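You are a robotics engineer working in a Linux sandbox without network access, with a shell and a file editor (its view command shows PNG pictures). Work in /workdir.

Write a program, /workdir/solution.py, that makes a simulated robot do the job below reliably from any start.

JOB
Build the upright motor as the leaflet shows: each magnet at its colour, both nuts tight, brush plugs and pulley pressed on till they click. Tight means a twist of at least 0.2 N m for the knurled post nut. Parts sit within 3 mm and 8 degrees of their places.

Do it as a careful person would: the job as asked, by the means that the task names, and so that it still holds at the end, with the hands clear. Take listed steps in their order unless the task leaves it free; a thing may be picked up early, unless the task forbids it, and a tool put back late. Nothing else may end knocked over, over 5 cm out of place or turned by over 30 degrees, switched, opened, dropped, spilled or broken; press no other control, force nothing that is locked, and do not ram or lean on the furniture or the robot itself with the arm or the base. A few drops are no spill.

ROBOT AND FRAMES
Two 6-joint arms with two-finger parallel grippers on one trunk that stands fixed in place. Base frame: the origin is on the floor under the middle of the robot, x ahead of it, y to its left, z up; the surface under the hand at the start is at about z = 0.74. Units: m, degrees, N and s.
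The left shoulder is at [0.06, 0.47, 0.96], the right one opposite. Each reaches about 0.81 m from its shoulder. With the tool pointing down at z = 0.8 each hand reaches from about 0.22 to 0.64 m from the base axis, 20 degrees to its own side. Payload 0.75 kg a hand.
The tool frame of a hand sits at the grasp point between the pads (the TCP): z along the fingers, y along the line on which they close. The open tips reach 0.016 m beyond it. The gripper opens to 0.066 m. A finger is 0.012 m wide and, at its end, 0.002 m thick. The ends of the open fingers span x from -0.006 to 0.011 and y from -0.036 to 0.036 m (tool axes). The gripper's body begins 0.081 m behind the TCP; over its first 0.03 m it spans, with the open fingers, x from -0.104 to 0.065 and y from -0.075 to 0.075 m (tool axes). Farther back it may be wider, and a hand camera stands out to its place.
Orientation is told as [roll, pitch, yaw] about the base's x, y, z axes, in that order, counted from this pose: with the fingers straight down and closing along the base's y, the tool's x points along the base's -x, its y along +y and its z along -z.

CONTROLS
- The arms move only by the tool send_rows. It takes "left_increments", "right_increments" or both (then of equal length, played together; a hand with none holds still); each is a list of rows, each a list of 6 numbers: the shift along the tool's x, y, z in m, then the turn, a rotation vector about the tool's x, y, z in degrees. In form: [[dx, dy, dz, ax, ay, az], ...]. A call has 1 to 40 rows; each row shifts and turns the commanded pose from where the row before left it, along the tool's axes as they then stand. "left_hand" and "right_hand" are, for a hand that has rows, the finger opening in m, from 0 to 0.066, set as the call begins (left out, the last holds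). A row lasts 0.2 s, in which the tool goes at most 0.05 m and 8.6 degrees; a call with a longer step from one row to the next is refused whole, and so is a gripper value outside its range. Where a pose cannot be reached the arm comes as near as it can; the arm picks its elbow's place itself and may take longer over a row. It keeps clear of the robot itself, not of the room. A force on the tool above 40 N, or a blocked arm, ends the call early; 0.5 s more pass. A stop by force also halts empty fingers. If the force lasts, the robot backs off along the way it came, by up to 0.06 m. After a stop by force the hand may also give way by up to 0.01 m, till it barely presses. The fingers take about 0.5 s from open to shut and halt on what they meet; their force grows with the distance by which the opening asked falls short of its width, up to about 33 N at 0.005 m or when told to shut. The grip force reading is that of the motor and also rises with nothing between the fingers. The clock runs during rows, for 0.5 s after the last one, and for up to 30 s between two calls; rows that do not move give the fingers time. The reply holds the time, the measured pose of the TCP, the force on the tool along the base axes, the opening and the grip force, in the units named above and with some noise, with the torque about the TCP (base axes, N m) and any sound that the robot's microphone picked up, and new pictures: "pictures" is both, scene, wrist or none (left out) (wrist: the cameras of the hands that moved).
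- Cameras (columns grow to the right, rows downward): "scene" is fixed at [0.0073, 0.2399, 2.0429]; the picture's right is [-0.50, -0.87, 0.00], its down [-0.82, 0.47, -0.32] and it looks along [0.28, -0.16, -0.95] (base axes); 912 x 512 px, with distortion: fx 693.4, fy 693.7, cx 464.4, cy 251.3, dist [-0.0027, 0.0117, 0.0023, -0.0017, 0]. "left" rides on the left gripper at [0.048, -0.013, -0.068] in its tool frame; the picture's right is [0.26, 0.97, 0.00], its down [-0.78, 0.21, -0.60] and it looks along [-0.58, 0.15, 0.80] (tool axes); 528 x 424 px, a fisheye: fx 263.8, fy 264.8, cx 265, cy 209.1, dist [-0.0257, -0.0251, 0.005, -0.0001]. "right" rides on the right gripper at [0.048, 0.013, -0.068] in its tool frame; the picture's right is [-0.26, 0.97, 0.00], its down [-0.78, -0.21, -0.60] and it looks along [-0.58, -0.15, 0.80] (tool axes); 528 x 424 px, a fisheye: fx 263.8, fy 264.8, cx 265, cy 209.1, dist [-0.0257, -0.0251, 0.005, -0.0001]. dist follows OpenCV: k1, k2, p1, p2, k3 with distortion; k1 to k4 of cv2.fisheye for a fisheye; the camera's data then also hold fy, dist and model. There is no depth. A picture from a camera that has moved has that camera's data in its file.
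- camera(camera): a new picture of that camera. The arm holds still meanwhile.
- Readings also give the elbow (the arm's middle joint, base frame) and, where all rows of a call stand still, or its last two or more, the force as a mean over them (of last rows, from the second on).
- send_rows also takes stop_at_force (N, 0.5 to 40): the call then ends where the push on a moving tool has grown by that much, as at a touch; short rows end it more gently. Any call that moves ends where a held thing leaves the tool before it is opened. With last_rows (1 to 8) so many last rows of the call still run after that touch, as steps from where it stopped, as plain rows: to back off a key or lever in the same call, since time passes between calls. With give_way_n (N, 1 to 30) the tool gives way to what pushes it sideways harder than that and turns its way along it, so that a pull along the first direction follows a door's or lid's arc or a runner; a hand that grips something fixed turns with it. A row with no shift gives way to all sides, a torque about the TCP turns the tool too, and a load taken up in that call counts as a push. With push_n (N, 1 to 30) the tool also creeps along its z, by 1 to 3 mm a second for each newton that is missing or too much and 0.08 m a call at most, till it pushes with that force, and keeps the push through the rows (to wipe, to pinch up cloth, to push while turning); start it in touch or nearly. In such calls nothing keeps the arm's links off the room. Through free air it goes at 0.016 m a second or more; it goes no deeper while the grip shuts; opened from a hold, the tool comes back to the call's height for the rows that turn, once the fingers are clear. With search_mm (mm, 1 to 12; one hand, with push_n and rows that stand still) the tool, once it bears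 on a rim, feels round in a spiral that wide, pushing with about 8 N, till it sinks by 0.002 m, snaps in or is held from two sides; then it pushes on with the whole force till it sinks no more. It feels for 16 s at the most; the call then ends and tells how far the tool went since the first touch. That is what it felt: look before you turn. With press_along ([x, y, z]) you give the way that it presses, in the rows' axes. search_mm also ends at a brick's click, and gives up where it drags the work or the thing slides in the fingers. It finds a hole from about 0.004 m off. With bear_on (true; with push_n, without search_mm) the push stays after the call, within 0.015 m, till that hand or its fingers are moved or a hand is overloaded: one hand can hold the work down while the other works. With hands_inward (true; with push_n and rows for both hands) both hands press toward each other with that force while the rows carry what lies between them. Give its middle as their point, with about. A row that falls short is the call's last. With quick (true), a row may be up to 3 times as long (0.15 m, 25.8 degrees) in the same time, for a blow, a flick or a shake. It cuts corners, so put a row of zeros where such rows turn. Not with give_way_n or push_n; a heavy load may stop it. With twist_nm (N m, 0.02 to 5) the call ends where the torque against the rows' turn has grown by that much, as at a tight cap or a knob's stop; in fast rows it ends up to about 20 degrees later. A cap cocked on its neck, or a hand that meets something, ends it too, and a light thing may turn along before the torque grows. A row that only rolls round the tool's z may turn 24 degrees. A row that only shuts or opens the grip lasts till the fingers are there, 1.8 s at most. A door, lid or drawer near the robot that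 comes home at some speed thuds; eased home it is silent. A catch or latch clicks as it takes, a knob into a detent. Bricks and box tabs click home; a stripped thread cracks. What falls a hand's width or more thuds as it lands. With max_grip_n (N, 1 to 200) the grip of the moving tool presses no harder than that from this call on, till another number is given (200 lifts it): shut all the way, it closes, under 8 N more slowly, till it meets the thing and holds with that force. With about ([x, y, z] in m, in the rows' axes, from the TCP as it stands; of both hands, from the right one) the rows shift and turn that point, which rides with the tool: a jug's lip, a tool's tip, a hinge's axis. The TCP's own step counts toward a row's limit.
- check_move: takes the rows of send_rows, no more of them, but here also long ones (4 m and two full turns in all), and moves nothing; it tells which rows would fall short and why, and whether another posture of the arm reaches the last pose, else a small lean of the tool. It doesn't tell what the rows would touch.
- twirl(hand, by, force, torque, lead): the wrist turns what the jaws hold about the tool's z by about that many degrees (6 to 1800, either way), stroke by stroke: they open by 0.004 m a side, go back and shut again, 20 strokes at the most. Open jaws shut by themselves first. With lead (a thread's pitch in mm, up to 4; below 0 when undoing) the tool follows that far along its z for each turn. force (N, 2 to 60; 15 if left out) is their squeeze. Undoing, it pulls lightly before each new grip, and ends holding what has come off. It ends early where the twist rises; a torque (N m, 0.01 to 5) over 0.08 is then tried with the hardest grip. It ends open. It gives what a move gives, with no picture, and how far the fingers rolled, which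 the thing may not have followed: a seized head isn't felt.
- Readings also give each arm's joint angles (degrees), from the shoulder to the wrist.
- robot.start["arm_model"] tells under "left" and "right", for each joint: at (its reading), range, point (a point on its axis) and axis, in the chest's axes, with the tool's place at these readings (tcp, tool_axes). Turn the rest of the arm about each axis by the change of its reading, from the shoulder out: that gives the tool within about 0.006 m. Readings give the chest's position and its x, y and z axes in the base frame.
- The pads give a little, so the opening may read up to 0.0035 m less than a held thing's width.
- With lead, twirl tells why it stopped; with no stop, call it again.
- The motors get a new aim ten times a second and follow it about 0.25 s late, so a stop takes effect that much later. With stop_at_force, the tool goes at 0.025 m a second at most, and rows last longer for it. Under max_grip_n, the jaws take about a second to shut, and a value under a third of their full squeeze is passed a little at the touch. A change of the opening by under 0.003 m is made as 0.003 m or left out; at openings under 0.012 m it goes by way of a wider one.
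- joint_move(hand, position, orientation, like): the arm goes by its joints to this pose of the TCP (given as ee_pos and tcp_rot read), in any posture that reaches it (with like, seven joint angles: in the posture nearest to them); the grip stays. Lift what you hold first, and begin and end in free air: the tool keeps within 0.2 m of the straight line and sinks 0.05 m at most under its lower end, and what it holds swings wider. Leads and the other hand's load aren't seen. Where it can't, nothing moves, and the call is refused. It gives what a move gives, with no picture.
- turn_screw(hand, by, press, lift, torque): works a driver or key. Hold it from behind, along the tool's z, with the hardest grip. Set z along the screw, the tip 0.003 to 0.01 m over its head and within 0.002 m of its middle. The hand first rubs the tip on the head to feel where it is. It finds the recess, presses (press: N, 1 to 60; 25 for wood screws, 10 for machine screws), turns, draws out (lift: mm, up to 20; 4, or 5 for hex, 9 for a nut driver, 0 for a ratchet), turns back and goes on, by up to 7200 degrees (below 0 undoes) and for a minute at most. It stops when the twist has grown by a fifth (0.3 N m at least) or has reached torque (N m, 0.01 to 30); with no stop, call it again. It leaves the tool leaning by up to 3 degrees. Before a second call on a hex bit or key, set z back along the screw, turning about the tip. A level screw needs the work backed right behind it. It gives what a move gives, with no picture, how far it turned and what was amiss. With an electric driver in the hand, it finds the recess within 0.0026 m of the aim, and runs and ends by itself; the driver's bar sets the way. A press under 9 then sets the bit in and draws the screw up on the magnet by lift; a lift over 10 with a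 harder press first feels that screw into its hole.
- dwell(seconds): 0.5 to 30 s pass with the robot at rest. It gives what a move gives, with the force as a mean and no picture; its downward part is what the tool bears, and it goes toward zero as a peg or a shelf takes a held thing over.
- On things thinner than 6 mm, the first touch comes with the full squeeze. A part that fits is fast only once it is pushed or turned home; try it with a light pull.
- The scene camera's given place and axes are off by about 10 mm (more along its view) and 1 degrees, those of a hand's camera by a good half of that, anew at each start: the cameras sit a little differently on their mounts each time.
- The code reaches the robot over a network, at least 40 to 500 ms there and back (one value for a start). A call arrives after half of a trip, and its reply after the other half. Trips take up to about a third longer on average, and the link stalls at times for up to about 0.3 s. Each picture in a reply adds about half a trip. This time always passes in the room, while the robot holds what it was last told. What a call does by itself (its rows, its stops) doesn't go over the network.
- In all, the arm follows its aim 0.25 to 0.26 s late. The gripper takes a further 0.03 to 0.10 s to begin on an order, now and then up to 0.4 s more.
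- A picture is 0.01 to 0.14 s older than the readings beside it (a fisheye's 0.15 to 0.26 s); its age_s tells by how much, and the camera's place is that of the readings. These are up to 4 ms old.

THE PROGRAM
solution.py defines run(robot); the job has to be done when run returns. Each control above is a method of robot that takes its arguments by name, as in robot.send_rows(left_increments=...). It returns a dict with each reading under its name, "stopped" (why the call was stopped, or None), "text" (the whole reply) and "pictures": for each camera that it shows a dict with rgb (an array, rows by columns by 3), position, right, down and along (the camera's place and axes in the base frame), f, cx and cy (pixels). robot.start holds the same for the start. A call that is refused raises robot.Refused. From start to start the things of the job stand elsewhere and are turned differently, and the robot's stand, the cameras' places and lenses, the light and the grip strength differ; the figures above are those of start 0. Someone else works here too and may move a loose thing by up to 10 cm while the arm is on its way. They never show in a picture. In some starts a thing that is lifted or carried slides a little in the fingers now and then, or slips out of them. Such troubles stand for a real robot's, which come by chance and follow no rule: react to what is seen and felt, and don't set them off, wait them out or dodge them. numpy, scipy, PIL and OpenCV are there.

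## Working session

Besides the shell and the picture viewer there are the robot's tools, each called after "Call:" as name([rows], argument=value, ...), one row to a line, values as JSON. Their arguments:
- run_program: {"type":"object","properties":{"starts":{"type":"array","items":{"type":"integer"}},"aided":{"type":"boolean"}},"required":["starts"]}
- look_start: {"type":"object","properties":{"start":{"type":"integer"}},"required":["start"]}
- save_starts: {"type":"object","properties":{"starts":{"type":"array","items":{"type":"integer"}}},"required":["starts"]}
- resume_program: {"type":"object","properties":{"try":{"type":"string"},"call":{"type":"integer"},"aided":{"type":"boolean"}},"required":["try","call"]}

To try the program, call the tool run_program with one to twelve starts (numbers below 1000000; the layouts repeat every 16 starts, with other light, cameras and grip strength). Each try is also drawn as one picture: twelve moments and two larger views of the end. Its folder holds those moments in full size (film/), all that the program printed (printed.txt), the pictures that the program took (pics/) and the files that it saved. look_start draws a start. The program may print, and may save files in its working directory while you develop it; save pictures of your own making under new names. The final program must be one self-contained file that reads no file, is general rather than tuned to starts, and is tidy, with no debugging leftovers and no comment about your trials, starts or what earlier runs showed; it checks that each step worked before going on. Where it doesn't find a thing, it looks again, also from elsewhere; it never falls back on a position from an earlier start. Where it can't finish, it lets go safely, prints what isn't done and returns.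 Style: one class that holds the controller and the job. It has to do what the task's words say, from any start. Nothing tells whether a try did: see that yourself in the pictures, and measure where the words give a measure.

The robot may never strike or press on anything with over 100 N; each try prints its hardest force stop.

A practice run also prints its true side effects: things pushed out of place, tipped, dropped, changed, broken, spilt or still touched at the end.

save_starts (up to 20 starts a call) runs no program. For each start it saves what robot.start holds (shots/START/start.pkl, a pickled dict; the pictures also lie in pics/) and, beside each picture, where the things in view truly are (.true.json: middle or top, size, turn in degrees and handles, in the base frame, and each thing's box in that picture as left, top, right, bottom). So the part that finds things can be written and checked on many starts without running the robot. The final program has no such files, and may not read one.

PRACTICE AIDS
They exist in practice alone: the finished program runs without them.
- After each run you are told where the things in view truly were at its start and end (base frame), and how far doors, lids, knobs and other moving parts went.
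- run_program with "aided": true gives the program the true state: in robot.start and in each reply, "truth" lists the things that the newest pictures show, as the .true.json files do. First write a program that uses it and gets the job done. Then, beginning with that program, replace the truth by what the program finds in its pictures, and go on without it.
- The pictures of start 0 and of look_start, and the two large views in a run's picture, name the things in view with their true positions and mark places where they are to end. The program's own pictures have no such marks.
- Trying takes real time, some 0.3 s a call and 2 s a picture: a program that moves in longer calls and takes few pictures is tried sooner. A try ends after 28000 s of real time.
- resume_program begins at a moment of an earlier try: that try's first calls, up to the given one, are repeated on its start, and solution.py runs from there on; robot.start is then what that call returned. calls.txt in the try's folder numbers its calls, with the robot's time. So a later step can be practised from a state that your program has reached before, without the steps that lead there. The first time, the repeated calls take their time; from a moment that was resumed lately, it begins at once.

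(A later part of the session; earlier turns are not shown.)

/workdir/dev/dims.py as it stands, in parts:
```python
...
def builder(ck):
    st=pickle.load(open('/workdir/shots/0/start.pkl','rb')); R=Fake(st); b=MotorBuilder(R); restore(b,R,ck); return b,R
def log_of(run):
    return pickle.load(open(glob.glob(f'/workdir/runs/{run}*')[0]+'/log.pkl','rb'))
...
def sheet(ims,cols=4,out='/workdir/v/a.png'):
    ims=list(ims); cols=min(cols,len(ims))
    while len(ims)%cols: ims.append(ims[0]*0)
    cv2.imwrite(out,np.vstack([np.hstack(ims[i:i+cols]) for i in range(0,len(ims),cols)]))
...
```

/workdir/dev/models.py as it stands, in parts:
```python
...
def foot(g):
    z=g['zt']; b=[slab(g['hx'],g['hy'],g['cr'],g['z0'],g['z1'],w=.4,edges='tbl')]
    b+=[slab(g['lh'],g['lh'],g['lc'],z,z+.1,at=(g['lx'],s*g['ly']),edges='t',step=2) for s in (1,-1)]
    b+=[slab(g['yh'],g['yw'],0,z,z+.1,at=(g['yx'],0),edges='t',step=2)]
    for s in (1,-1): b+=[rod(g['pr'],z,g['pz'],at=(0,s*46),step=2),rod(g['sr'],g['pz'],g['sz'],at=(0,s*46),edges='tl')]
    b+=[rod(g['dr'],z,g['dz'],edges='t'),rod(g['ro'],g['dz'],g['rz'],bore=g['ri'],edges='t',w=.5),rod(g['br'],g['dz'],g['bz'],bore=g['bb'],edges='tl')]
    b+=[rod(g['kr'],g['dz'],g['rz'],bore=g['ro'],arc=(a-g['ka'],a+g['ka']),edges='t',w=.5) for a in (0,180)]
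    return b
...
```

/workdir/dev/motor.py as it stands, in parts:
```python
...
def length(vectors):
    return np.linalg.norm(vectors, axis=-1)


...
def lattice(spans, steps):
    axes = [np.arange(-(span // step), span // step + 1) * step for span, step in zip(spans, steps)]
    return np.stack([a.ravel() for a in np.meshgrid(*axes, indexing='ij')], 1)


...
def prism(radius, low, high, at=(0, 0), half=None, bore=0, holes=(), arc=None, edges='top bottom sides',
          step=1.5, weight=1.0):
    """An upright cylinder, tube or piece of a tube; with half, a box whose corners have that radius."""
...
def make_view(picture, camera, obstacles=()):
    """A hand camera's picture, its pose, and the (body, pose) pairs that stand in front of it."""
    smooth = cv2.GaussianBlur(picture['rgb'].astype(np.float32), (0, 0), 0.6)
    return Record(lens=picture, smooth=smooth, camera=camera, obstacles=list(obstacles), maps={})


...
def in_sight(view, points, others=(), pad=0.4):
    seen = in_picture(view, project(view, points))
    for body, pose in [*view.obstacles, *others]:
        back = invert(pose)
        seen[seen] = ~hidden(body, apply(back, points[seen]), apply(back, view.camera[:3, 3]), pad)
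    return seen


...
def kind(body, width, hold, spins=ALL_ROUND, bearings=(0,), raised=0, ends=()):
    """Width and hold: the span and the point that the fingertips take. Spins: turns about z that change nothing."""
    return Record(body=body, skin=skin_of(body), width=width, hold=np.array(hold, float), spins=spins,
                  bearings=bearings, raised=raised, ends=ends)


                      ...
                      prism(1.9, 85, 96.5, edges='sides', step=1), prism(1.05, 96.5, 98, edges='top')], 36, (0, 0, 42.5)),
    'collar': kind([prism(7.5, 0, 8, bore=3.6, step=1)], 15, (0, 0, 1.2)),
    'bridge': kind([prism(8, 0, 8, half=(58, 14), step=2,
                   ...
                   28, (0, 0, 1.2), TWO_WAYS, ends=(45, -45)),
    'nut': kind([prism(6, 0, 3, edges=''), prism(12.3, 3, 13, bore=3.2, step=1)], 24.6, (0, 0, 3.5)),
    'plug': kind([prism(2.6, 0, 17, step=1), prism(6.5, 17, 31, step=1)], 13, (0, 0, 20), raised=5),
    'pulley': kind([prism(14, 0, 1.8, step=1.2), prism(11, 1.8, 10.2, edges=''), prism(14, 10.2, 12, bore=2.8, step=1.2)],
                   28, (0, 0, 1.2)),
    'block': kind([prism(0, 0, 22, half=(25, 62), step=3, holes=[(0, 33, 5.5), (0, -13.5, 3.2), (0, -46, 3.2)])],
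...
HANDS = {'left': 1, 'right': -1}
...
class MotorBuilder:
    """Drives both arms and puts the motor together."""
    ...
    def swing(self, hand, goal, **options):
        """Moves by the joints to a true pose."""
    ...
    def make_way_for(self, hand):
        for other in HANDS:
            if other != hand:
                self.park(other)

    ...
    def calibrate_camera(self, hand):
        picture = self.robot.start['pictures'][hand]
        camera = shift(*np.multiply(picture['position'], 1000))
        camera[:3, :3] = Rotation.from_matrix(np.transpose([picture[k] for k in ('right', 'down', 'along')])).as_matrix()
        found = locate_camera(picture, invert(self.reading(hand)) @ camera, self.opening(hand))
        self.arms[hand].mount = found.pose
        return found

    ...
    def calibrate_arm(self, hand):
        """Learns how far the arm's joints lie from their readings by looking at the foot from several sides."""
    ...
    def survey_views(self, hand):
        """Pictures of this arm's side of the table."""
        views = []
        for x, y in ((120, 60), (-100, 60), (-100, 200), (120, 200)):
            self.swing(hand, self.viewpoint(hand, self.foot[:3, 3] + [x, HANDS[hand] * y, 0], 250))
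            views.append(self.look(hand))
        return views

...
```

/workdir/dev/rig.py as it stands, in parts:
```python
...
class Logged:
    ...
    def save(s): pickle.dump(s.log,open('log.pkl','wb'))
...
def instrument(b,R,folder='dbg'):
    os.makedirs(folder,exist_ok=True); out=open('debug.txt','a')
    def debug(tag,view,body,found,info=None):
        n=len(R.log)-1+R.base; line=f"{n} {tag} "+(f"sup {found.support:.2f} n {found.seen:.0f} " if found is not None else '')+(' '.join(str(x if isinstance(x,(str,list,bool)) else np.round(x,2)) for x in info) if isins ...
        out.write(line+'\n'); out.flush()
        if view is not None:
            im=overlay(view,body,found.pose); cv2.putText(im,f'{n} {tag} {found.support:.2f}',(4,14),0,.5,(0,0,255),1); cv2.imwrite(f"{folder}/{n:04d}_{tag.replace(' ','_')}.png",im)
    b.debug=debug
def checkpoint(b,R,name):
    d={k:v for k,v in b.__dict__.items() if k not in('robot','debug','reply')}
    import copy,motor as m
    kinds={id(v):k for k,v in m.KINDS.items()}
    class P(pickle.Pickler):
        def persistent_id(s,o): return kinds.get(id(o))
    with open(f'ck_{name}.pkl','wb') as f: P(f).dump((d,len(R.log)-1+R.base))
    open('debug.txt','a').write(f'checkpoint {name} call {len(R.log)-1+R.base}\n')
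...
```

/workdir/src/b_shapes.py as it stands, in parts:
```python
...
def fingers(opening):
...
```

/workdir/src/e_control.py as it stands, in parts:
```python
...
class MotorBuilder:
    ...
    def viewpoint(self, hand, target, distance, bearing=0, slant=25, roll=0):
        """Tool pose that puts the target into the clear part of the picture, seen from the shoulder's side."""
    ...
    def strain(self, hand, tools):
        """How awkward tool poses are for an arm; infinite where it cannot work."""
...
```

View /workdir/v/a.png

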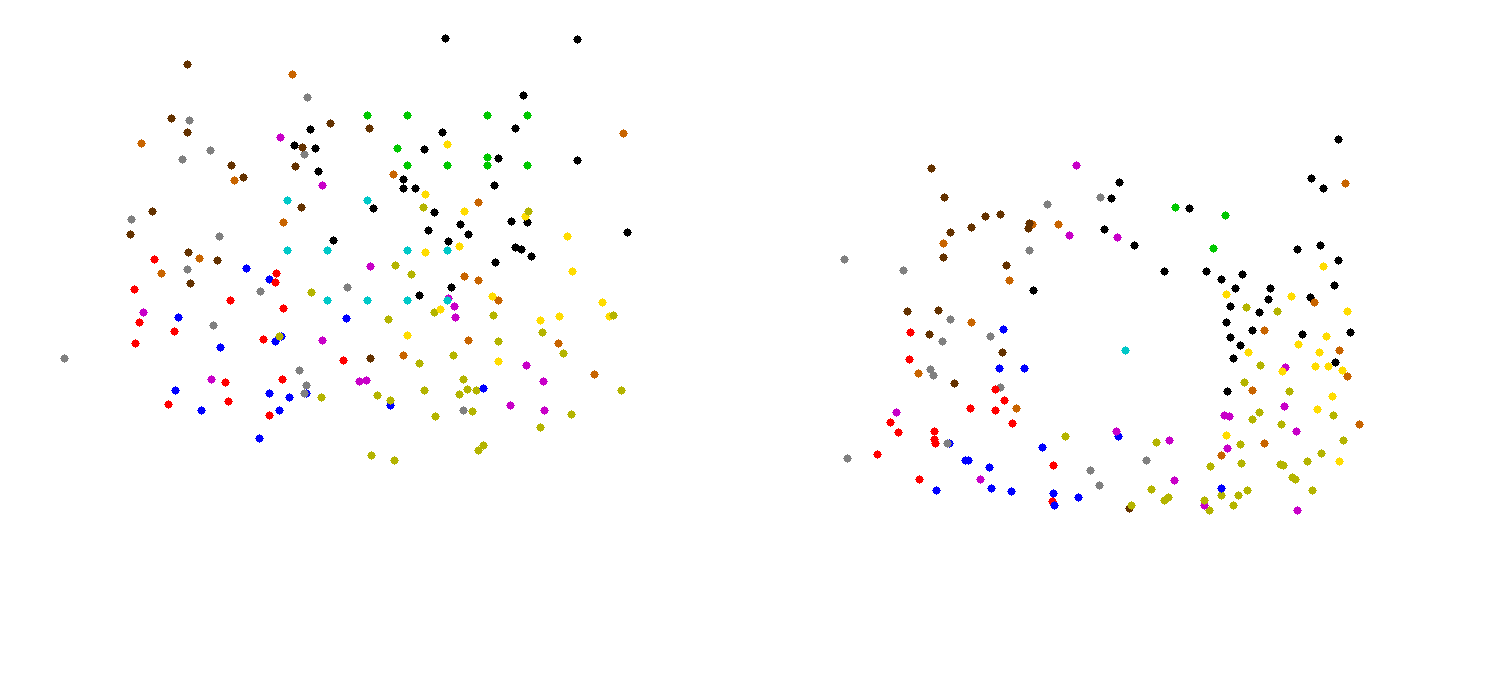

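```bash
cd /workdir; cat > /tmp/s3.py <<'E'
from dims import *
L=log_of('026_start0'); b,R=builder('/workdir/runs/026_start0/ck_cal.pkl'); pic=L[0]['r']['pictures']
ims=[]
for fx,fy in ((400,60),(500,-90),(500,110),(400,-90)):
  for T in (((120, 60,25), (-100, 60,25), (-100, 200,25), (120, 200,25)),((130,70,25),(-130,60,15),(-130,210,15),(0,220,20),(130,210,25)),((140,60,25),(-140,50,10),(-140,220,10),(0,230,15),(140,220,25))):
    P=np.c_[lattice((240,330),(6,6))+[fx+20,fy+15],np.full(81*111,748.)]; c=0
    for h in HANDS:
        V=[b.viewpoint(h,np.array([fx+x,fy+HANDS[h]*y,740.]),250,slant=s) for x,y,s in T]
        print(h,[(t[:3,3].round().tolist(),float(b.strain(h,t).round(1))) for t in V]) if T[0][0]==140 else 0
        V+=[b.viewpoint(h,np.array([fx,fy,740.]),d,HANDS[h]*be,s,r) for d,be,s,r in ((290,0,25,0),(235, 0, 35, 50), (235, 0, 35, -50), (240, -20, 45, 0), (240, 20, 25, 0))]
        for t in V:
            v=make_view(pic[h],t@b.arms[h].mount,[(fingers(66),t)]); d=P-v.camera[:3,3]
            c=c+in_sight(v,P)*(length(d)<360)*(-d[:,2]/length(d)>.6)
    ims.append(cv2.resize(cv2.applyColorMap((c.reshape(81,111)[::-1,::-1].clip(0,6)*42).astype(np.uint8),cv2.COLORMAP_JET),None,fx=3,fy=3,interpolation=0))
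sheet(ims,3)
E
./py /tmp/s3.py
```

```text
left [([505.0, 154.0, 903.0], 0.0), ([264.0, 118.0, 909.0], 0.1), ([262.0, 288.0, 909.0], 0.1), ([386.0, 305.0, 908.0], 0.0), ([498.0, 305.0, 903.0], 0.0)]
right [([492.0, -65.0, 898.0], 0.4), ([268.0, -3.0, 917.0], 0.6), ([266.0, -174.0, 917.0], 0.1), ([390.0, -195.0, 915.0], 0.0), ([501.0, -200.0, 908.0], 0.0)]
left [([550.0, 58.0, 896.0], 1.1), ([346.0, -2.0, 905.0], 0.3), ([362.0, 138.0, 909.0], 0.1), ([489.0, 157.0, 908.0], 0.5), ([579.0, 174.0, 896.0], 0.5)]
right [([583.0, -195.0, 902.0], 0.8), ([363.0, -155.0, 917.0], 0.1), ([358.0, -325.0, 917.0], 0.1), ([481.0, -339.0, 915.0], 0.0), ([591.0, -336.0, 908.0], 0.0)]
left [([586.0, 206.0, 897.0], 0.5), ([362.0, 168.0, 909.0], 0.1), ([359.0, 339.0, 909.0], 0.1), ([483.0, 352.0, 908.0], 0.0), ([595.0, 348.0, 903.0], 0.0)]
right [([552.0, -46.0, 896.0], 1.7), ([344.0, 7.0, 908.0], 0.1), ([364.0, -124.0, 917.0], 0.1), ([482.0, -150.0, 914.0], 0.1), ([579.0, -162.0, 898.0], 0.9)]
left [([485.0, 37.0, 896.0], 0.6), ([259.0, -17.0, 908.0], 0.2), ([264.0, 138.0, 909.0], 0.1), ([391.0, 159.0, 908.0], 0.0), ([505.0, 164.0, 903.0], 0.0)]
right [([502.0, -190.0, 908.0], 0.0), ([266.0, -154.0, 917.0], 0.1), ([261.0, -325.0, 917.0], 0.1), ([383.0, -341.0, 915.0], 0.0), ([493.0, -339.0, 908.0], 0.0)]
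```

View /workdir/v/a.png

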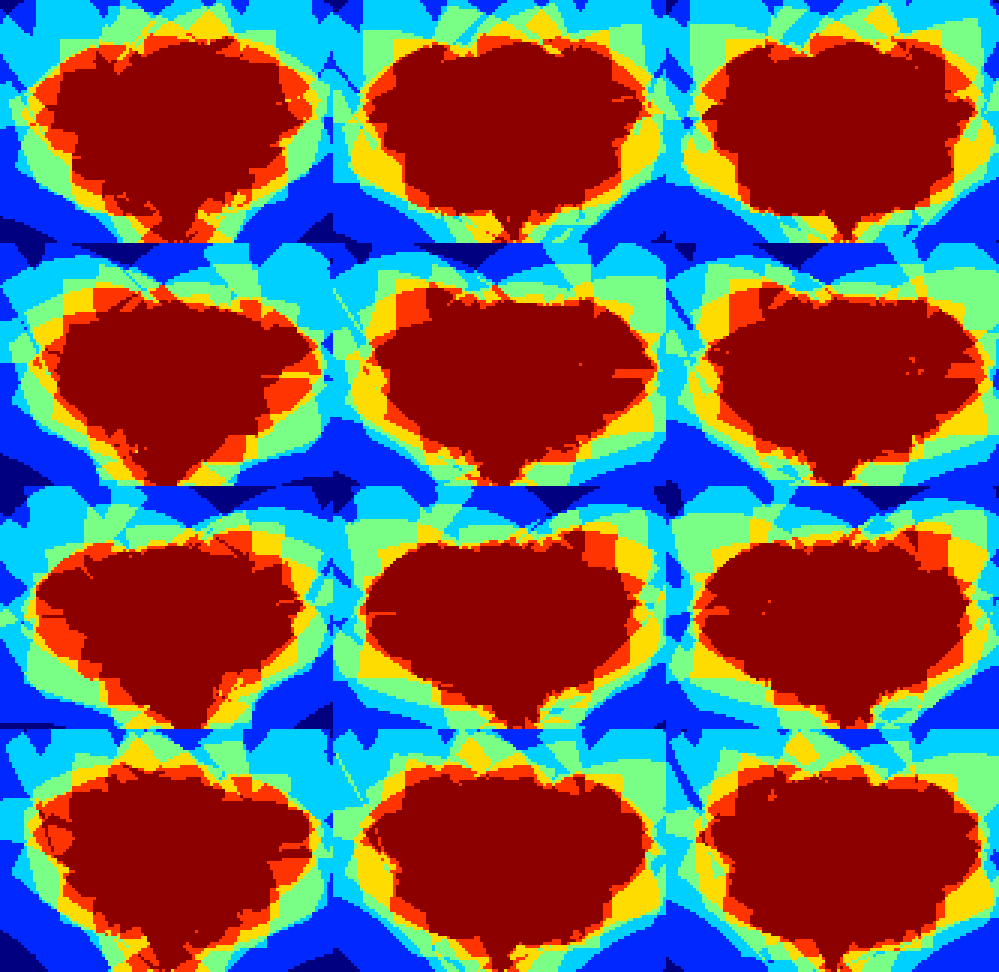

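```bash
cd /workdir; cp solution.py dev/sol_026.py; python3 - <<'E'
import re
p='src/f_seeing.py'; s=open(p).read()
s=s.replace("""        for x, y in ((120, 60), (-100, 60), (-100, 200), (120, 200)):
            self.swing(hand, self.viewpoint(hand, self.foot[:3, 3] + [x, HANDS[hand] * y, 0], 250))""","""        for x, y in ((140, 60), (-140, 30), (-150, 130), (-140, 230), (0, 230), (140, 220)):
            self.swing(hand, self.viewpoint(hand, self.foot[:3, 3] + [x, HANDS[hand] * y, 0], 250, slant=17 + x // 20))""")
open(p,'w').write(s)
p='src/d_parts.py'; s=open(p).read()
s=s.replace("prism(7.5, 0, 8, bore=3.6, step=1)","prism(7.4, 0, 7.8, bore=3.55, step=1)")
s=s.replace("prism(6, 0, 3, edges=''), prism(12.3, 3, 13, bore=3.2, step=1)","prism(6, 0, 3.2, edges=''), prism(12.1, 3.2, 13, bore=3.15, step=1)")
s=s.replace("kind([prism(2.6, 0, 17, step=1), prism(6.5, 17, 31, step=1)], 13, (0, 0, 20), raised=5),","""kind([prism(1.3, 0, 2, edges='bottom', step=1), prism(2.55, 2, 17.2, edges='sides', step=1),
                  prism(6.4, 17.2, 30.3, step=1), prism(3.15, 30.3, 31, edges='top', step=1)], 13, (0, 0, 20), raised=5),""")
s=s.replace("kind([prism(14, 0, 1.8, step=1.2), prism(11, 1.8, 10.2, edges=''), prism(14, 10.2, 12, bore=2.8, step=1.2)],\n                   28","""kind([prism(14.1, 0.4, 2.4, edges='bottom sides', step=1.2), prism(11, 2.4, 9.6, edges=''),
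                    prism(14.1, 9.6, 11.3, edges='bottom sides', step=1.2),
                    prism(13.5, 11.3, 12, bore=2.7, edges='top', step=1.2)], 28""")
open(p,'w').write(s)
E
cat > solution.py <<'E'
import sys,traceback; sys.path.insert(0,'/workdir/dev')
from rig import *
from motor import *
def run(robot):
    R=Logged(robot); b=MotorBuilder(R); instrument(b,R)
    try:
        for h in HANDS: b.calibrate_camera(h)
        R.tag='survey'
        for h in HANDS: b.make_way_for(h); b.calibrate_arm(h); b.survey_views(h)
        checkpoint(b,R,'cal')
    except Exception: print(traceback.format_exc()[-500:])
    finally: R.save()
E
./build; ./py dev/fake.py 6; df -h /workdir | tail -1
```

```text
calls 46 time 89 /tmp/tmplbuz397i
/dev/vda        252G  2.7G   79G   4% /
```

Call:
run_program(starts=[19,25,28,30,34,39,45,58], aided=true)

```text
start 19: the program ran to its end; ended at 92 s after 46 calls; force stops 0; side effects: none; picture: runs/027_start19/film.png
truly, at the start (base frame, m): steel yoke ring middle [0.33, 0.095, 0.756], turned 106.0 degrees; red magnet middle [0.369, 0.251, 0.759], turned -68.0 degrees; blue magnet middle [0.432, 0.161, 0.759], turned -71.0 degrees; copper armature middle [0.427, 0.267, 0.789], turned -91.0 degrees; white thrust collar middle [0.32, 0.011, 0.744], turned -51.0 degrees; brown bearing bridge middle [0.568, 0.235, 0.744], turned -121.0 degrees; knurled post nut middle [0.388, -0.074, 0.746], turned 125.0 degrees; knurled post nut middle [0.337, -0.056, 0.746], turned -14.0 degrees; black brush plug middle [0.512, -0.05, 0.746], turned 151.0 degrees; black brush plug middle [0.47, -0.067, 0.746], turned -77.0 degrees; yellow drive pulley middle [0.339, -0.154, 0.746], turned -6.0 degrees; motor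 foot middle [0.45, 0.06, 0.786], turned -90.0 degrees; drilled parts block middle [0.552, -0.028, 0.751], turned -82.0 degrees; blue mailer right inner wall middle [0.427, 0.386, 0.741], turned to 0.0 degrees (shut 90.0, open 0.0); blue mailer right wall top middle [0.427, 0.42, 0.741], turned to 0.0 degrees (shut 90.0, open 0.0); blue mailer right front ear middle [0.335, 0.463, 0.741], turned to -0.0 degrees (shut 90.0, open 0.0)
truly, at the end (base frame, m): steel yoke ring middle [0.33, 0.095, 0.756], turned 106.0 degrees; red magnet middle [0.369, 0.251, 0.759], turned -68.0 degrees; blue magnet middle [0.432, 0.161, 0.759], turned -71.0 degrees; copper armature middle [0.427, 0.267, 0.789], turned -91.0 degrees; white thrust collar middle [0.32, 0.011, 0.744], turned -51.0 degrees; brown bearing bridge middle [0.568, 0.235, 0.744], turned -121.0 degrees; knurled post nut middle [0.388, -0.074, 0.746], turned 125.0 degrees; knurled post nut middle [0.337, -0.056, 0.746], turned -14.0 degrees; black brush plug middle [0.512, -0.05, 0.746], turned 151.0 degrees; black brush plug middle [0.47, -0.067, 0.746], turned -77.0 degrees; yellow drive pulley middle [0.339, -0.154, 0.746], turned -6.0 degrees; drilled parts block middle [0.552, -0.028, 0.751], turned -82.0 degrees; blue mailer right front ear middle [0.335, 0.463, 0.741], turned to -0.0 degrees (shut 90.0, open 0.0); blue mailer right wall top middle [0.427, 0.42, 0.741], turned to 0.0 degrees (shut 90.0, open 0.0); blue mailer right inner wall middle [0.427, 0.386, 0.741], turned to 0.0 degrees (shut 90.0, open 0.0); blue mailer right outer wall middle [0.427, 0.455, 0.741], turned to 0.0 degrees (shut 90.0, open 0.0)
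truly, parts that move: blue mailer right inner wall turns from 90 (shut) to 0 (open) degrees: 0 at the start, 0 to 0 on the way, 0 at the end; blue mailer right wall top turns from 90 (shut) to 0 (open) degrees: 0 at the start, 0 to 0 on the way, 0 at the end; blue mailer right front ear turns from 90 (shut) to 0 (open) degrees: -0 at the start, -0 to -0 on the way, -0 at the end; blue mailer right outer wall turns from 90 (shut) to 0 (open) degrees: 0 at the start, 0 to 0 on the way, 0 at the end; blue mailer right back ear turns from 90 (shut) to 0 (open) degrees: 0 at the start, 0 to 0 on the way, 0 at the end; blue mailer right lid wing turns from 90 (shut) to 0 (open) degrees: 0 at the start, 0 to 0 on the way, 0 at the end; blue mailer front wall turns from 90 (shut) to 0 (open) degrees: 0 at the start, 0 to 0 on the way, 0 at the end

start 25: the program ran to its end; ended at 94 s after 46 calls; force stops 0; side effects: none; picture: runs/027_start25/film.png
truly, at the start (base frame, m): steel yoke ring middle [0.413, 0.035, 0.756], turned -66.0 degrees; red magnet middle [0.321, 0.116, 0.759], turned 63.0 degrees; blue magnet middle [0.295, -0.019, 0.759], turned 26.0 degrees; copper armature middle [0.357, -0.229, 0.789], turned -50.0 degrees; white thrust collar middle [0.295, -0.169, 0.744], turned -121.0 degrees; brown bearing bridge middle [0.572, 0.007, 0.744], turned -50.0 degrees; knurled post nut middle [0.311, -0.116, 0.746], turned -106.0 degrees; knurled post nut middle [0.385, -0.298, 0.746], turned -3.0 degrees; black brush plug middle [0.478, -0.191, 0.746], turned -141.0 degrees; black brush plug middle [0.468, -0.315, 0.746], turned -63.0 degrees; yellow drive pulley middle [0.429, -0.247, 0.746], turned 14.0 degrees; motor foot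 middle [0.45, -0.09, 0.786], turned -90.0 degrees; blue mailer right inner wall middle [0.427, 0.236, 0.741], turned to 0.0 degrees (shut 90.0, open 0.0); blue mailer right wall top middle [0.427, 0.27, 0.741], turned to 0.0 degrees (shut 90.0, open 0.0); blue mailer right front ear middle [0.335, 0.313, 0.741], turned to -0.0 degrees (shut 90.0, open 0.0); blue mailer right outer wall middle [0.427, 0.305, 0.741], turned to 0.0 degrees (shut 90.0, open 0.0)
truly, at the end (base frame, m): steel yoke ring middle [0.413, 0.035, 0.756], turned -66.0 degrees; red magnet middle [0.321, 0.116, 0.759], turned 63.0 degrees; blue magnet middle [0.295, -0.019, 0.759], turned 26.0 degrees; copper armature middle [0.357, -0.229, 0.789], turned -50.0 degrees; white thrust collar middle [0.295, -0.169, 0.744], turned -121.0 degrees; brown bearing bridge middle [0.572, 0.007, 0.744], turned -50.0 degrees; knurled post nut middle [0.311, -0.116, 0.746], turned -106.0 degrees; knurled post nut middle [0.385, -0.298, 0.746], turned -3.0 degrees; black brush plug middle [0.478, -0.191, 0.746], turned -141.0 degrees; black brush plug middle [0.468, -0.315, 0.746], turned -63.0 degrees; yellow drive pulley middle [0.429, -0.247, 0.746], turned 14.0 degrees; drilled parts block middle [0.585, -0.19, 0.751], turned -90.0 degrees; blue mailer front wall middle [0.334, 0.445, 0.741], turned to 0.0 degrees (shut 90.0, open 0.0); blue mailer right front ear middle [0.335, 0.313, 0.741], turned to -0.0 degrees (shut 90.0, open 0.0); blue mailer middle [0.427, 0.445, 0.741], turned -90.0 degrees; blue mailer left front ear middle [0.335, 0.577, 0.741], turned to -0.0 degrees (shut 90.0, open 0.0)
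truly, parts that move: blue mailer right inner wall turns from 90 (shut) to 0 (open) degrees: 0 at the start, 0 to 0 on the way, 0 at the end; blue mailer right wall top turns from 90 (shut) to 0 (open) degrees: 0 at the start, 0 to 0 on the way, 0 at the end; blue mailer right front ear turns from 90 (shut) to 0 (open) degrees: -0 at the start, -0 to -0 on the way, -0 at the end; blue mailer right outer wall turns from 90 (shut) to 0 (open) degrees: 0 at the start, 0 to 0 on the way, 0 at the end; blue mailer right back ear turns from 90 (shut) to 0 (open) degrees: 0 at the start, 0 to 0 on the way, 0 at the end; blue mailer right lid wing turns from 90 (shut) to 0 (open) degrees: 0 at the start, 0 to 0 on the way, 0 at the end; blue mailer front wall turns from 90 (shut) to 0 (open) degrees: 0 at the start, 0 to 0 on the way, 0 at the end; blue mailer left front ear turns from 90 (shut) to 0 (open) degrees: -0 at the start, -0 to -0 on the way, -0 at the end

start 28: the program ran to its end; ended at 85 s after 46 calls; force stops 0; side effects: none; picture: runs/027_start28/film.png
truly, at the start (base frame, m): steel yoke ring middle [0.541, 0.241, 0.756], turned -108.0 degrees; red magnet middle [0.392, 0.115, 0.759], turned -14.0 degrees; blue magnet middle [0.312, -0.136, 0.759], turned -79.0 degrees; copper armature middle [0.478, 0.114, 0.789], turned -38.0 degrees; white thrust collar middle [0.29, -0.212, 0.744], turned 1.0 degrees; brown bearing bridge middle [0.577, 0.056, 0.744], turned -115.0 degrees; knurled post nut middle [0.489, -0.192, 0.746], turned 13.0 degrees; knurled post nut middle [0.347, -0.236, 0.746], turned -175.0 degrees; black brush plug middle [0.661, -0.253, 0.746], turned -118.0 degrees; black brush plug middle [0.54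, -0.253, 0.746], turned -159.0 degrees; yellow drive pulley middle [0.464, -0.241, 0.746], turned -115.0 degrees; drilled parts block middle [0.585, -0.14, 0.751], turned -90.0 degrees; motor foot middle [0.45, -0.04, 0.786], turned -90.0 degrees; yellow panel plug middle [0.59, -0.602, 0.746], turned -90.0 degrees; blue mailer right inner wall middle [0.427, 0.286, 0.741], turned to 0.0 degrees (shut 90.0, open 0.0)
truly, at the end (base frame, m): steel yoke ring middle [0.541, 0.241, 0.756], turned -108.0 degrees; red magnet middle [0.392, 0.115, 0.759], turned -14.0 degrees; blue magnet middle [0.312, -0.136, 0.759], turned -79.0 degrees; copper armature middle [0.478, 0.114, 0.789], turned -38.0 degrees; white thrust collar middle [0.29, -0.212, 0.744], turned 1.0 degrees; brown bearing bridge middle [0.577, 0.056, 0.744], turned -115.0 degrees; knurled post nut middle [0.489, -0.192, 0.746], turned 13.0 degrees; knurled post nut middle [0.347, -0.236, 0.746], turned -175.0 degrees; black brush plug middle [0.661, -0.253, 0.746], turned -118.0 degrees; black brush plug middle [0.54, -0.253, 0.746], turned -159.0 degrees; yellow drive pulley middle [0.464, -0.241, 0.746], turned -115.0 degrees; drilled parts block middle [0.585, -0.14, 0.751], turned -90.0 degrees; blue mailer right front ear middle [0.335, 0.363, 0.741], turned to -0.0 degrees (shut 90.0, open 0.0); blue mailer front wall middle [0.334, 0.495, 0.741], turned to 0.0 degrees (shut 90.0, open 0.0); blue mailer right outer wall middle [0.427, 0.355, 0.741], turned to 0.0 degrees (shut 90.0, open 0.0); blue mailer middle [0.427, 0.495, 0.741], turned -90.0 degrees
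truly, parts that move: blue mailer right inner wall turns from 90 (shut) to 0 (open) degrees: 0 at the start, 0 to 0 on the way, 0 at the end; blue mailer right wall top turns from 90 (shut) to 0 (open) degrees: 0 at the start, 0 to 0 on the way, 0 at the end; blue mailer right outer wall turns from 90 (shut) to 0 (open) degrees: 0 at the start, 0 to 0 on the way, 0 at the end; blue mailer right front ear turns from 90 (shut) to 0 (open) degrees: -0 at the start, -0 to -0 on the way, -0 at the end; blue mailer right back ear turns from 90 (shut) to 0 (open) degrees: 0 at the start, 0 to 0 on the way, 0 at the end; blue mailer right lid wing turns from 90 (shut) to 0 (open) degrees: 0 at the start, 0 to 0 on the way, 0 at the end; blue mailer front wall turns from 90 (shut) to 0 (open) degrees: 0 at the start, 0 to 0 on the way, 0 at the end

start 30: the program ran to its end; ended at 105 s after 50 calls; force stops 0; side effects: none; picture: runs/027_start30/film.png
truly, at the start (base frame, m): steel yoke ring middle [0.307, 0.088, 0.756], turned 74.0 degrees; red magnet middle [0.418, 0.125, 0.759], turned 68.0 degrees; blue magnet middle [0.382, 0.036, 0.759], turned -123.0 degrees; copper armature middle [0.526, -0.023, 0.789], turned -37.0 degrees; white thrust collar middle [0.335, -0.189, 0.744], turned 72.0 degrees; brown bearing bridge middle [0.553, 0.091, 0.744], turned 136.0 degrees; knurled post nut middle [0.25, -0.129, 0.746], turned 21.0 degrees; knurled post nut middle [0.31, -0.308, 0.746], turned -162.0 degrees; black brush plug middle [0.542, -0.154, 0.761], turned 87.0 degrees; black brush plug middle [0.479, -0.171, 0.746], turned 69.0 degrees; yellow drive pulley middle [0.398, -0.284, 0.746], turned -41.0 degrees; motor foot middle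 [0.4, -0.09, 0.786], turned -90.0 degrees; drilled parts block middle [0.543, -0.14, 0.751], turned -93.0 degrees; blue mailer right inner wall middle [0.377, 0.236, 0.741], turned to 0.0 degrees (shut 90.0, open 0.0); blue mailer right wall top middle [0.377, 0.27, 0.741], turned to 0.0 degrees (shut 90.0, open 0.0); blue mailer right outer wall middle [0.377, 0.305, 0.741], turned to 0.0 degrees (shut 90.0, open 0.0)
truly, at the end (base frame, m): steel yoke ring middle [0.307, 0.088, 0.756], turned 74.0 degrees; red magnet middle [0.418, 0.125, 0.759], turned 68.0 degrees; blue magnet middle [0.382, 0.036, 0.759], turned -123.0 degrees; copper armature middle [0.526, -0.023, 0.789], turned -37.0 degrees; white thrust collar middle [0.335, -0.189, 0.744], turned 72.0 degrees; brown bearing bridge middle [0.553, 0.091, 0.744], turned 136.0 degrees; knurled post nut middle [0.25, -0.129, 0.746], turned 21.0 degrees; knurled post nut middle [0.31, -0.308, 0.746], turned -162.0 degrees; black brush plug middle [0.542, -0.154, 0.761], turned 87.0 degrees; black brush plug middle [0.479, -0.171, 0.746], turned 69.0 degrees; yellow drive pulley middle [0.398, -0.284, 0.746], turned -41.0 degrees; drilled parts block middle [0.543, -0.14, 0.751], turned -93.0 degrees; blue mailer front wall middle [0.284, 0.445, 0.741], turned to 0.0 degrees (shut 90.0, open 0.0); blue mailer middle [0.377, 0.445, 0.741], turned -90.0 degrees; blue mailer right front ear middle [0.285, 0.313, 0.741], turned to -0.0 degrees (shut 90.0, open 0.0); blue mailer right outer wall middle [0.377, 0.305, 0.741], turned to 0.0 degrees (shut 90.0, open 0.0)
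truly, parts that move: blue mailer right inner wall turns from 90 (shut) to 0 (open) degrees: 0 at the start, 0 to 0 on the way, 0 at the end; blue mailer right wall top turns from 90 (shut) to 0 (open) degrees: 0 at the start, 0 to 0 on the way, 0 at the end; blue mailer right outer wall turns from 90 (shut) to 0 (open) degrees: 0 at the start, 0 to 0 on the way, 0 at the end; blue mailer right back ear turns from 90 (shut) to 0 (open) degrees: 0 at the start, 0 to 0 on the way, 0 at the end; blue mailer right front ear turns from 90 (shut) to 0 (open) degrees: -0 at the start, -0 to -0 on the way, -0 at the end; blue mailer right lid wing turns from 90 (shut) to 0 (open) degrees: 0 at the start, 0 to 0 on the way, 0 at the end; blue mailer front wall turns from 90 (shut) to 0 (open) degrees: 0 at the start, 0 to 0 on the way, 0 at the end

start 34: the program ran to its end; ended at 103 s after 47 calls; force stops 0; side effects: none; picture: runs/027_start34/film.png
truly, at the start (base frame, m): steel yoke ring middle [0.55, 0.205, 0.756], turned -104.0 degrees; red magnet middle [0.357, 0.3, 0.759], turned 123.0 degrees; blue magnet middle [0.364, 0.117, 0.759], turned -16.0 degrees; copper armature middle [0.424, -0.112, 0.789], turned -26.0 degrees; white thrust collar middle [0.36, 0.066, 0.744], turned -133.0 degrees; brown bearing bridge middle [0.466, 0.306, 0.744], turned -100.0 degrees; knurled post nut middle [0.305, -0.003, 0.746], turned 36.0 degrees; knurled post nut middle [0.435, -0.026, 0.746], turned 57.0 degrees; black brush plug middle [0.555, 0.101, 0.746], turned 16.0 degrees; black brush plug middle [0.551, -0.062, 0.746], turned 14.0 degrees; yellow drive pulley middle [0.489, -0.112, 0.746], turned 71.0 degrees; motor foot middle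 [0.45, 0.11, 0.786], turned -90.0 degrees; blue mailer right inner wall middle [0.427, 0.436, 0.741], turned to 0.0 degrees (shut 90.0, open 0.0); drilled parts block middle [0.585, 0.01, 0.751], turned -90.0 degrees; blue mailer right wall top middle [0.427, 0.47, 0.741], turned to 0.0 degrees (shut 90.0, open 0.0); blue mailer right outer wall middle [0.427, 0.505, 0.741], turned to 0.0 degrees (shut 90.0, open 0.0)
truly, at the end (base frame, m): steel yoke ring middle [0.55, 0.205, 0.756], turned -104.0 degrees; red magnet middle [0.357, 0.3, 0.759], turned 123.0 degrees; blue magnet middle [0.364, 0.117, 0.759], turned -16.0 degrees; copper armature middle [0.424, -0.112, 0.789], turned -26.0 degrees; white thrust collar middle [0.36, 0.066, 0.744], turned -133.0 degrees; brown bearing bridge middle [0.466, 0.306, 0.744], turned -100.0 degrees; knurled post nut middle [0.305, -0.003, 0.746], turned 36.0 degrees; knurled post nut middle [0.435, -0.026, 0.746], turned 57.0 degrees; black brush plug middle [0.555, 0.101, 0.746], turned 16.0 degrees; black brush plug middle [0.551, -0.062, 0.746], turned 14.0 degrees; yellow drive pulley middle [0.489, -0.112, 0.746], turned 71.0 degrees; drilled parts block middle [0.585, 0.01, 0.751], turned -90.0 degrees; blue mailer right inner wall middle [0.427, 0.436, 0.741], turned to 0.0 degrees (shut 90.0, open 0.0); blue mailer right wall top middle [0.427, 0.47, 0.741], turned to 0.0 degrees (shut 90.0, open 0.0); blue mailer right outer wall middle [0.427, 0.505, 0.741], turned to 0.0 degrees (shut 90.0, open 0.0); motor foot middle [0.45, 0.11, 0.786], turned -90.0 degrees
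truly, parts that move: blue mailer right inner wall turns from 90 (shut) to 0 (open) degrees: 0 at the start, 0 to 0 on the way, 0 at the end; blue mailer right wall top turns from 90 (shut) to 0 (open) degrees: 0 at the start, 0 to 0 on the way, 0 at the end; blue mailer right outer wall turns from 90 (shut) to 0 (open) degrees: 0 at the start, 0 to 0 on the way, 0 at the end; blue mailer right front ear turns from 90 (shut) to 0 (open) degrees: -0 at the start, -0 to -0 on the way, -0 at the end; blue mailer right back ear turns from 90 (shut) to 0 (open) degrees: 0 at the start, 0 to 0 on the way, 0 at the end; blue mailer right lid wing turns from 90 (shut) to 0 (open) degrees: 0 at the start, 0 to 0 on the way, 0 at the end; blue mailer front wall turns from 90 (shut) to 0 (open) degrees: 0 at the start, 0 to 0 on the way, 0 at the end

start 39: the program ran to its end; ended at 82 s after 46 calls; force stops 0; side effects: none; picture: runs/027_start39/film.png
truly, at the start (base frame, m): steel yoke ring middle [0.29, -0.111, 0.756], turned -84.0 degrees; red magnet middle [0.34, 0.04, 0.759], turned 112.0 degrees; blue magnet middle [0.307, 0.086, 0.759], turned 60.0 degrees; copper armature middle [0.567, -0.31, 0.789], turned -177.0 degrees; white thrust collar middle [0.585, -0.041, 0.744], turned -95.0 degrees; brown bearing bridge middle [0.493, 0.092, 0.744], turned -93.0 degrees; knurled post nut middle [0.368, -0.209, 0.746], turned -73.0 degrees; knurled post nut middle [0.286, -0.245, 0.746], turned 156.0 degrees; black brush plug middle [0.568, -0.084, 0.746], turned -121.0 degrees; black brush plug middle [0.444, -0.195, 0.746], turned -99.0 degrees; yellow drive pulley middle [0.384, -0.293, 0.746], turned -133.0 degrees; blue mailer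 right inner wall middle [0.377, 0.236, 0.741], turned to 0.0 degrees (shut 90.0, open 0.0); motor foot middle [0.4, -0.09, 0.786], turned -90.0 degrees; blue mailer right wall top middle [0.377, 0.27, 0.741], turned to 0.0 degrees (shut 90.0, open 0.0); drilled parts block middle [0.535, -0.19, 0.751], turned -90.0 degrees; blue mailer right outer wall middle [0.377, 0.305, 0.741], turned to 0.0 degrees (shut 90.0, open 0.0)
truly, at the end (base frame, m): steel yoke ring middle [0.29, -0.111, 0.756], turned -84.0 degrees; red magnet middle [0.34, 0.04, 0.759], turned 112.0 degrees; blue magnet middle [0.307, 0.086, 0.759], turned 60.0 degrees; copper armature middle [0.567, -0.31, 0.789], turned -177.0 degrees; white thrust collar middle [0.585, -0.041, 0.744], turned -95.0 degrees; brown bearing bridge middle [0.493, 0.092, 0.744], turned -93.0 degrees; knurled post nut middle [0.368, -0.209, 0.746], turned -73.0 degrees; knurled post nut middle [0.286, -0.245, 0.746], turned 156.0 degrees; black brush plug middle [0.568, -0.084, 0.746], turned -121.0 degrees; black brush plug middle [0.444, -0.195, 0.746], turned -99.0 degrees; yellow drive pulley middle [0.384, -0.293, 0.746], turned -133.0 degrees; drilled parts block middle [0.535, -0.19, 0.751], turned -90.0 degrees; blue mailer front wall middle [0.284, 0.445, 0.741], turned to 0.0 degrees (shut 90.0, open 0.0); blue mailer middle [0.377, 0.445, 0.741], turned -90.0 degrees; blue mailer right front ear middle [0.285, 0.313, 0.741], turned to -0.0 degrees (shut 90.0, open 0.0); blue mailer right outer wall middle [0.377, 0.305, 0.741], turned to 0.0 degrees (shut 90.0, open 0.0)
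truly, parts that move: blue mailer right inner wall turns from 90 (shut) to 0 (open) degrees: 0 at the start, 0 to 0 on the way, 0 at the end; blue mailer right wall top turns from 90 (shut) to 0 (open) degrees: 0 at the start, 0 to 0 on the way, 0 at the end; blue mailer right outer wall turns from 90 (shut) to 0 (open) degrees: 0 at the start, 0 to 0 on the way, 0 at the end; blue mailer right front ear turns from 90 (shut) to 0 (open) degrees: -0 at the start, -0 to -0 on the way, -0 at the end; blue mailer right back ear turns from 90 (shut) to 0 (open) degrees: 0 at the start, 0 to 0 on the way, 0 at the end; blue mailer right lid wing turns from 90 (shut) to 0 (open) degrees: 0 at the start, 0 to 0 on the way, 0 at the end; blue mailer front wall turns from 90 (shut) to 0 (open) degrees: 0 at the start, 0 to 0 on the way, 0 at the end; blue mailer left front ear turns from 90 (shut) to 0 (open) degrees: -0 at the start, -0 to -0 on the way, -0 at the end

start 45: the program ran to its end; ended at 92 s after 47 calls; force stops 0; side effects: none; picture: runs/027_start45/film.png
truly, at the start (base frame, m): steel yoke ring middle [0.481, 0.305, 0.756], turned 70.0 degrees; red magnet middle [0.411, 0.301, 0.759], turned -25.0 degrees; blue magnet middle [0.383, 0.246, 0.759], turned 140.0 degrees; copper armature middle [0.442, 0.219, 0.789], turned 11.0 degrees; white thrust collar middle [0.434, 0.006, 0.744], turned -47.0 degrees; brown bearing bridge middle [0.636, 0.235, 0.744], turned -106.0 degrees; knurled post nut middle [0.408, 0.079, 0.746], turned -29.0 degrees; knurled post nut middle [0.426, -0.046, 0.746], turned -65.0 degrees; black brush plug middle [0.492, 0.002, 0.746], turned -137.0 degrees; black brush plug middle [0.662, -0.088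, 0.746], turned -25.0 degrees; yellow drive pulley middle [0.506, -0.063, 0.746], turned -150.0 degrees; motor foot middle [0.5, 0.11, 0.786], turned -90.0 degrees; blue mailer right inner wall middle [0.477, 0.436, 0.741], turned to 0.0 degrees (shut 90.0, open 0.0); blue mailer right wall top middle [0.477, 0.47, 0.741], turned to 0.0 degrees (shut 90.0, open 0.0); blue mailer right front ear middle [0.385, 0.513, 0.741], turned to -0.0 degrees (shut 90.0, open 0.0); blue mailer right outer wall middle [0.477, 0.505, 0.741], turned to 0.0 degrees (shut 90.0, open 0.0)
truly, at the end (base frame, m): steel yoke ring middle [0.481, 0.305, 0.756], turned 70.0 degrees; red magnet middle [0.411, 0.301, 0.759], turned -25.0 degrees; blue magnet middle [0.383, 0.246, 0.759], turned 140.0 degrees; copper armature middle [0.442, 0.219, 0.789], turned 11.0 degrees; white thrust collar middle [0.434, 0.006, 0.744], turned -47.0 degrees; brown bearing bridge middle [0.636, 0.235, 0.744], turned -106.0 degrees; knurled post nut middle [0.408, 0.079, 0.746], turned -29.0 degrees; knurled post nut middle [0.426, -0.046, 0.746], turned -65.0 degrees; black brush plug middle [0.492, 0.002, 0.746], turned -137.0 degrees; black brush plug middle [0.662, -0.088, 0.746], turned -25.0 degrees; yellow drive pulley middle [0.506, -0.063, 0.746], turned -150.0 degrees; drilled parts block middle [0.635, 0.01, 0.751], turned -90.0 degrees; blue mailer right front ear middle [0.385, 0.513, 0.741], turned to -0.0 degrees (shut 90.0, open 0.0); blue mailer right inner wall middle [0.477, 0.436, 0.741], turned to 0.0 degrees (shut 90.0, open 0.0); blue mailer right wall top middle [0.477, 0.47, 0.741], turned to 0.0 degrees (shut 90.0, open 0.0); motor foot middle [0.5, 0.11, 0.786], turned -90.0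 degrees
truly, parts that move: blue mailer right inner wall turns from 90 (shut) to 0 (open) degrees: 0 at the start, 0 to 0 on the way, 0 at the end; blue mailer right wall top turns from 90 (shut) to 0 (open) degrees: 0 at the start, 0 to 0 on the way, 0 at the end; blue mailer right front ear turns from 90 (shut) to 0 (open) degrees: -0 at the start, -0 to -0 on the way, -0 at the end; blue mailer right outer wall turns from 90 (shut) to 0 (open) degrees: 0 at the start, 0 to 0 on the way, 0 at the end; blue mailer right back ear turns from 90 (shut) to 0 (open) degrees: 0 at the start, 0 to 0 on the way, 0 at the end; blue mailer right lid wing turns from 90 (shut) to 0 (open) degrees: 0 at the start, 0 to 0 on the way, 0 at the end; blue mailer front wall turns from 90 (shut) to 0 (open) degrees: 0 at the start, 0 to 0 on the way, 0 at the end

start 58: the program ran to its end; ended at 99 s after 46 calls; force stops 0; side effects: none; picture: runs/027_start58/film.png
truly, at the start (base frame, m): steel yoke ring middle [0.546, 0.088, 0.756], turned 78.0 degrees; red magnet middle [0.361, 0.14, 0.759], turned 66.0 degrees; blue magnet middle [0.262, 0.144, 0.759], turned 158.0 degrees; copper armature middle [0.42, -0.129, 0.789], turned -120.0 degrees; white thrust collar middle [0.319, 0.019, 0.744], turned 106.0 degrees; brown bearing bridge middle [0.441, 0.197, 0.744], turned 168.0 degrees; knurled post nut middle [0.359, -0.154, 0.746], turned 122.0 degrees; knurled post nut middle [0.306, -0.105, 0.746], turned 169.0 degrees; black brush plug middle [0.572, -0.176, 0.746], turned -122.0 degrees; black brush plug middle [0.476, -0.107, 0.746], turned -117.0 degrees; yellow drive pulley middle [0.484, -0.189, 0.746], turned 92.0 degrees; motor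 foot middle [0.4, 0.01, 0.786], turned -90.0 degrees; blue mailer right inner wall middle [0.377, 0.336, 0.741], turned to 0.0 degrees (shut 90.0, open 0.0); drilled parts block middle [0.535, -0.09, 0.751], turned -90.0 degrees; blue mailer right wall top middle [0.377, 0.37, 0.741], turned to 0.0 degrees (shut 90.0, open 0.0); blue mailer right outer wall middle [0.377, 0.405, 0.741], turned to 0.0 degrees (shut 90.0, open 0.0)
truly, at the end (base frame, m): steel yoke ring middle [0.546, 0.088, 0.756], turned 78.0 degrees; red magnet middle [0.361, 0.14, 0.759], turned 66.0 degrees; blue magnet middle [0.262, 0.144, 0.759], turned 158.0 degrees; copper armature middle [0.42, -0.129, 0.789], turned -120.0 degrees; white thrust collar middle [0.319, 0.019, 0.744], turned 106.0 degrees; brown bearing bridge middle [0.441, 0.197, 0.744], turned 168.0 degrees; knurled post nut middle [0.359, -0.154, 0.746], turned 122.0 degrees; knurled post nut middle [0.306, -0.105, 0.746], turned 169.0 degrees; black brush plug middle [0.572, -0.176, 0.746], turned -122.0 degrees; black brush plug middle [0.476, -0.107, 0.746], turned -117.0 degrees; yellow drive pulley middle [0.484, -0.189, 0.746], turned 92.0 degrees; drilled parts block middle [0.535, -0.09, 0.751], turned -90.0 degrees; blue mailer right front ear middle [0.285, 0.413, 0.741], turned to -0.0 degrees (shut 90.0, open 0.0); blue mailer right outer wall middle [0.377, 0.405, 0.741], turned to 0.0 degrees (shut 90.0, open 0.0); blue mailer right wall top middle [0.377, 0.37, 0.741], turned to 0.0 degrees (shut 90.0, open 0.0); blue mailer right inner wall middle [0.377, 0.336, 0.741], turned to 0.0 degrees (shut 90.0, open 0.0)
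truly, parts that move: blue mailer right inner wall turns from 90 (shut) to 0 (open) degrees: 0 at the start, 0 to 0 on the way, 0 at the end; blue mailer right wall top turns from 90 (shut) to 0 (open) degrees: 0 at the start, 0 to 0 on the way, 0 at the end; blue mailer right outer wall turns from 90 (shut) to 0 (open) degrees: 0 at the start, 0 to 0 on the way, 0 at the end; blue mailer right front ear turns from 90 (shut) to 0 (open) degrees: -0 at the start, -0 to -0 on the way, -0 at the end; blue mailer right back ear turns from 90 (shut) to 0 (open) degrees: 0 at the start, 0 to 0 on the way, 0 at the end; blue mailer right lid wing turns from 90 (shut) to 0 (open) degrees: 0 at the start, 0 to 0 on the way, 0 at the end; blue mailer front wall turns from 90 (shut) to 0 (open) degrees: 0 at the start, 0 to 0 on the way, 0 at the end
```

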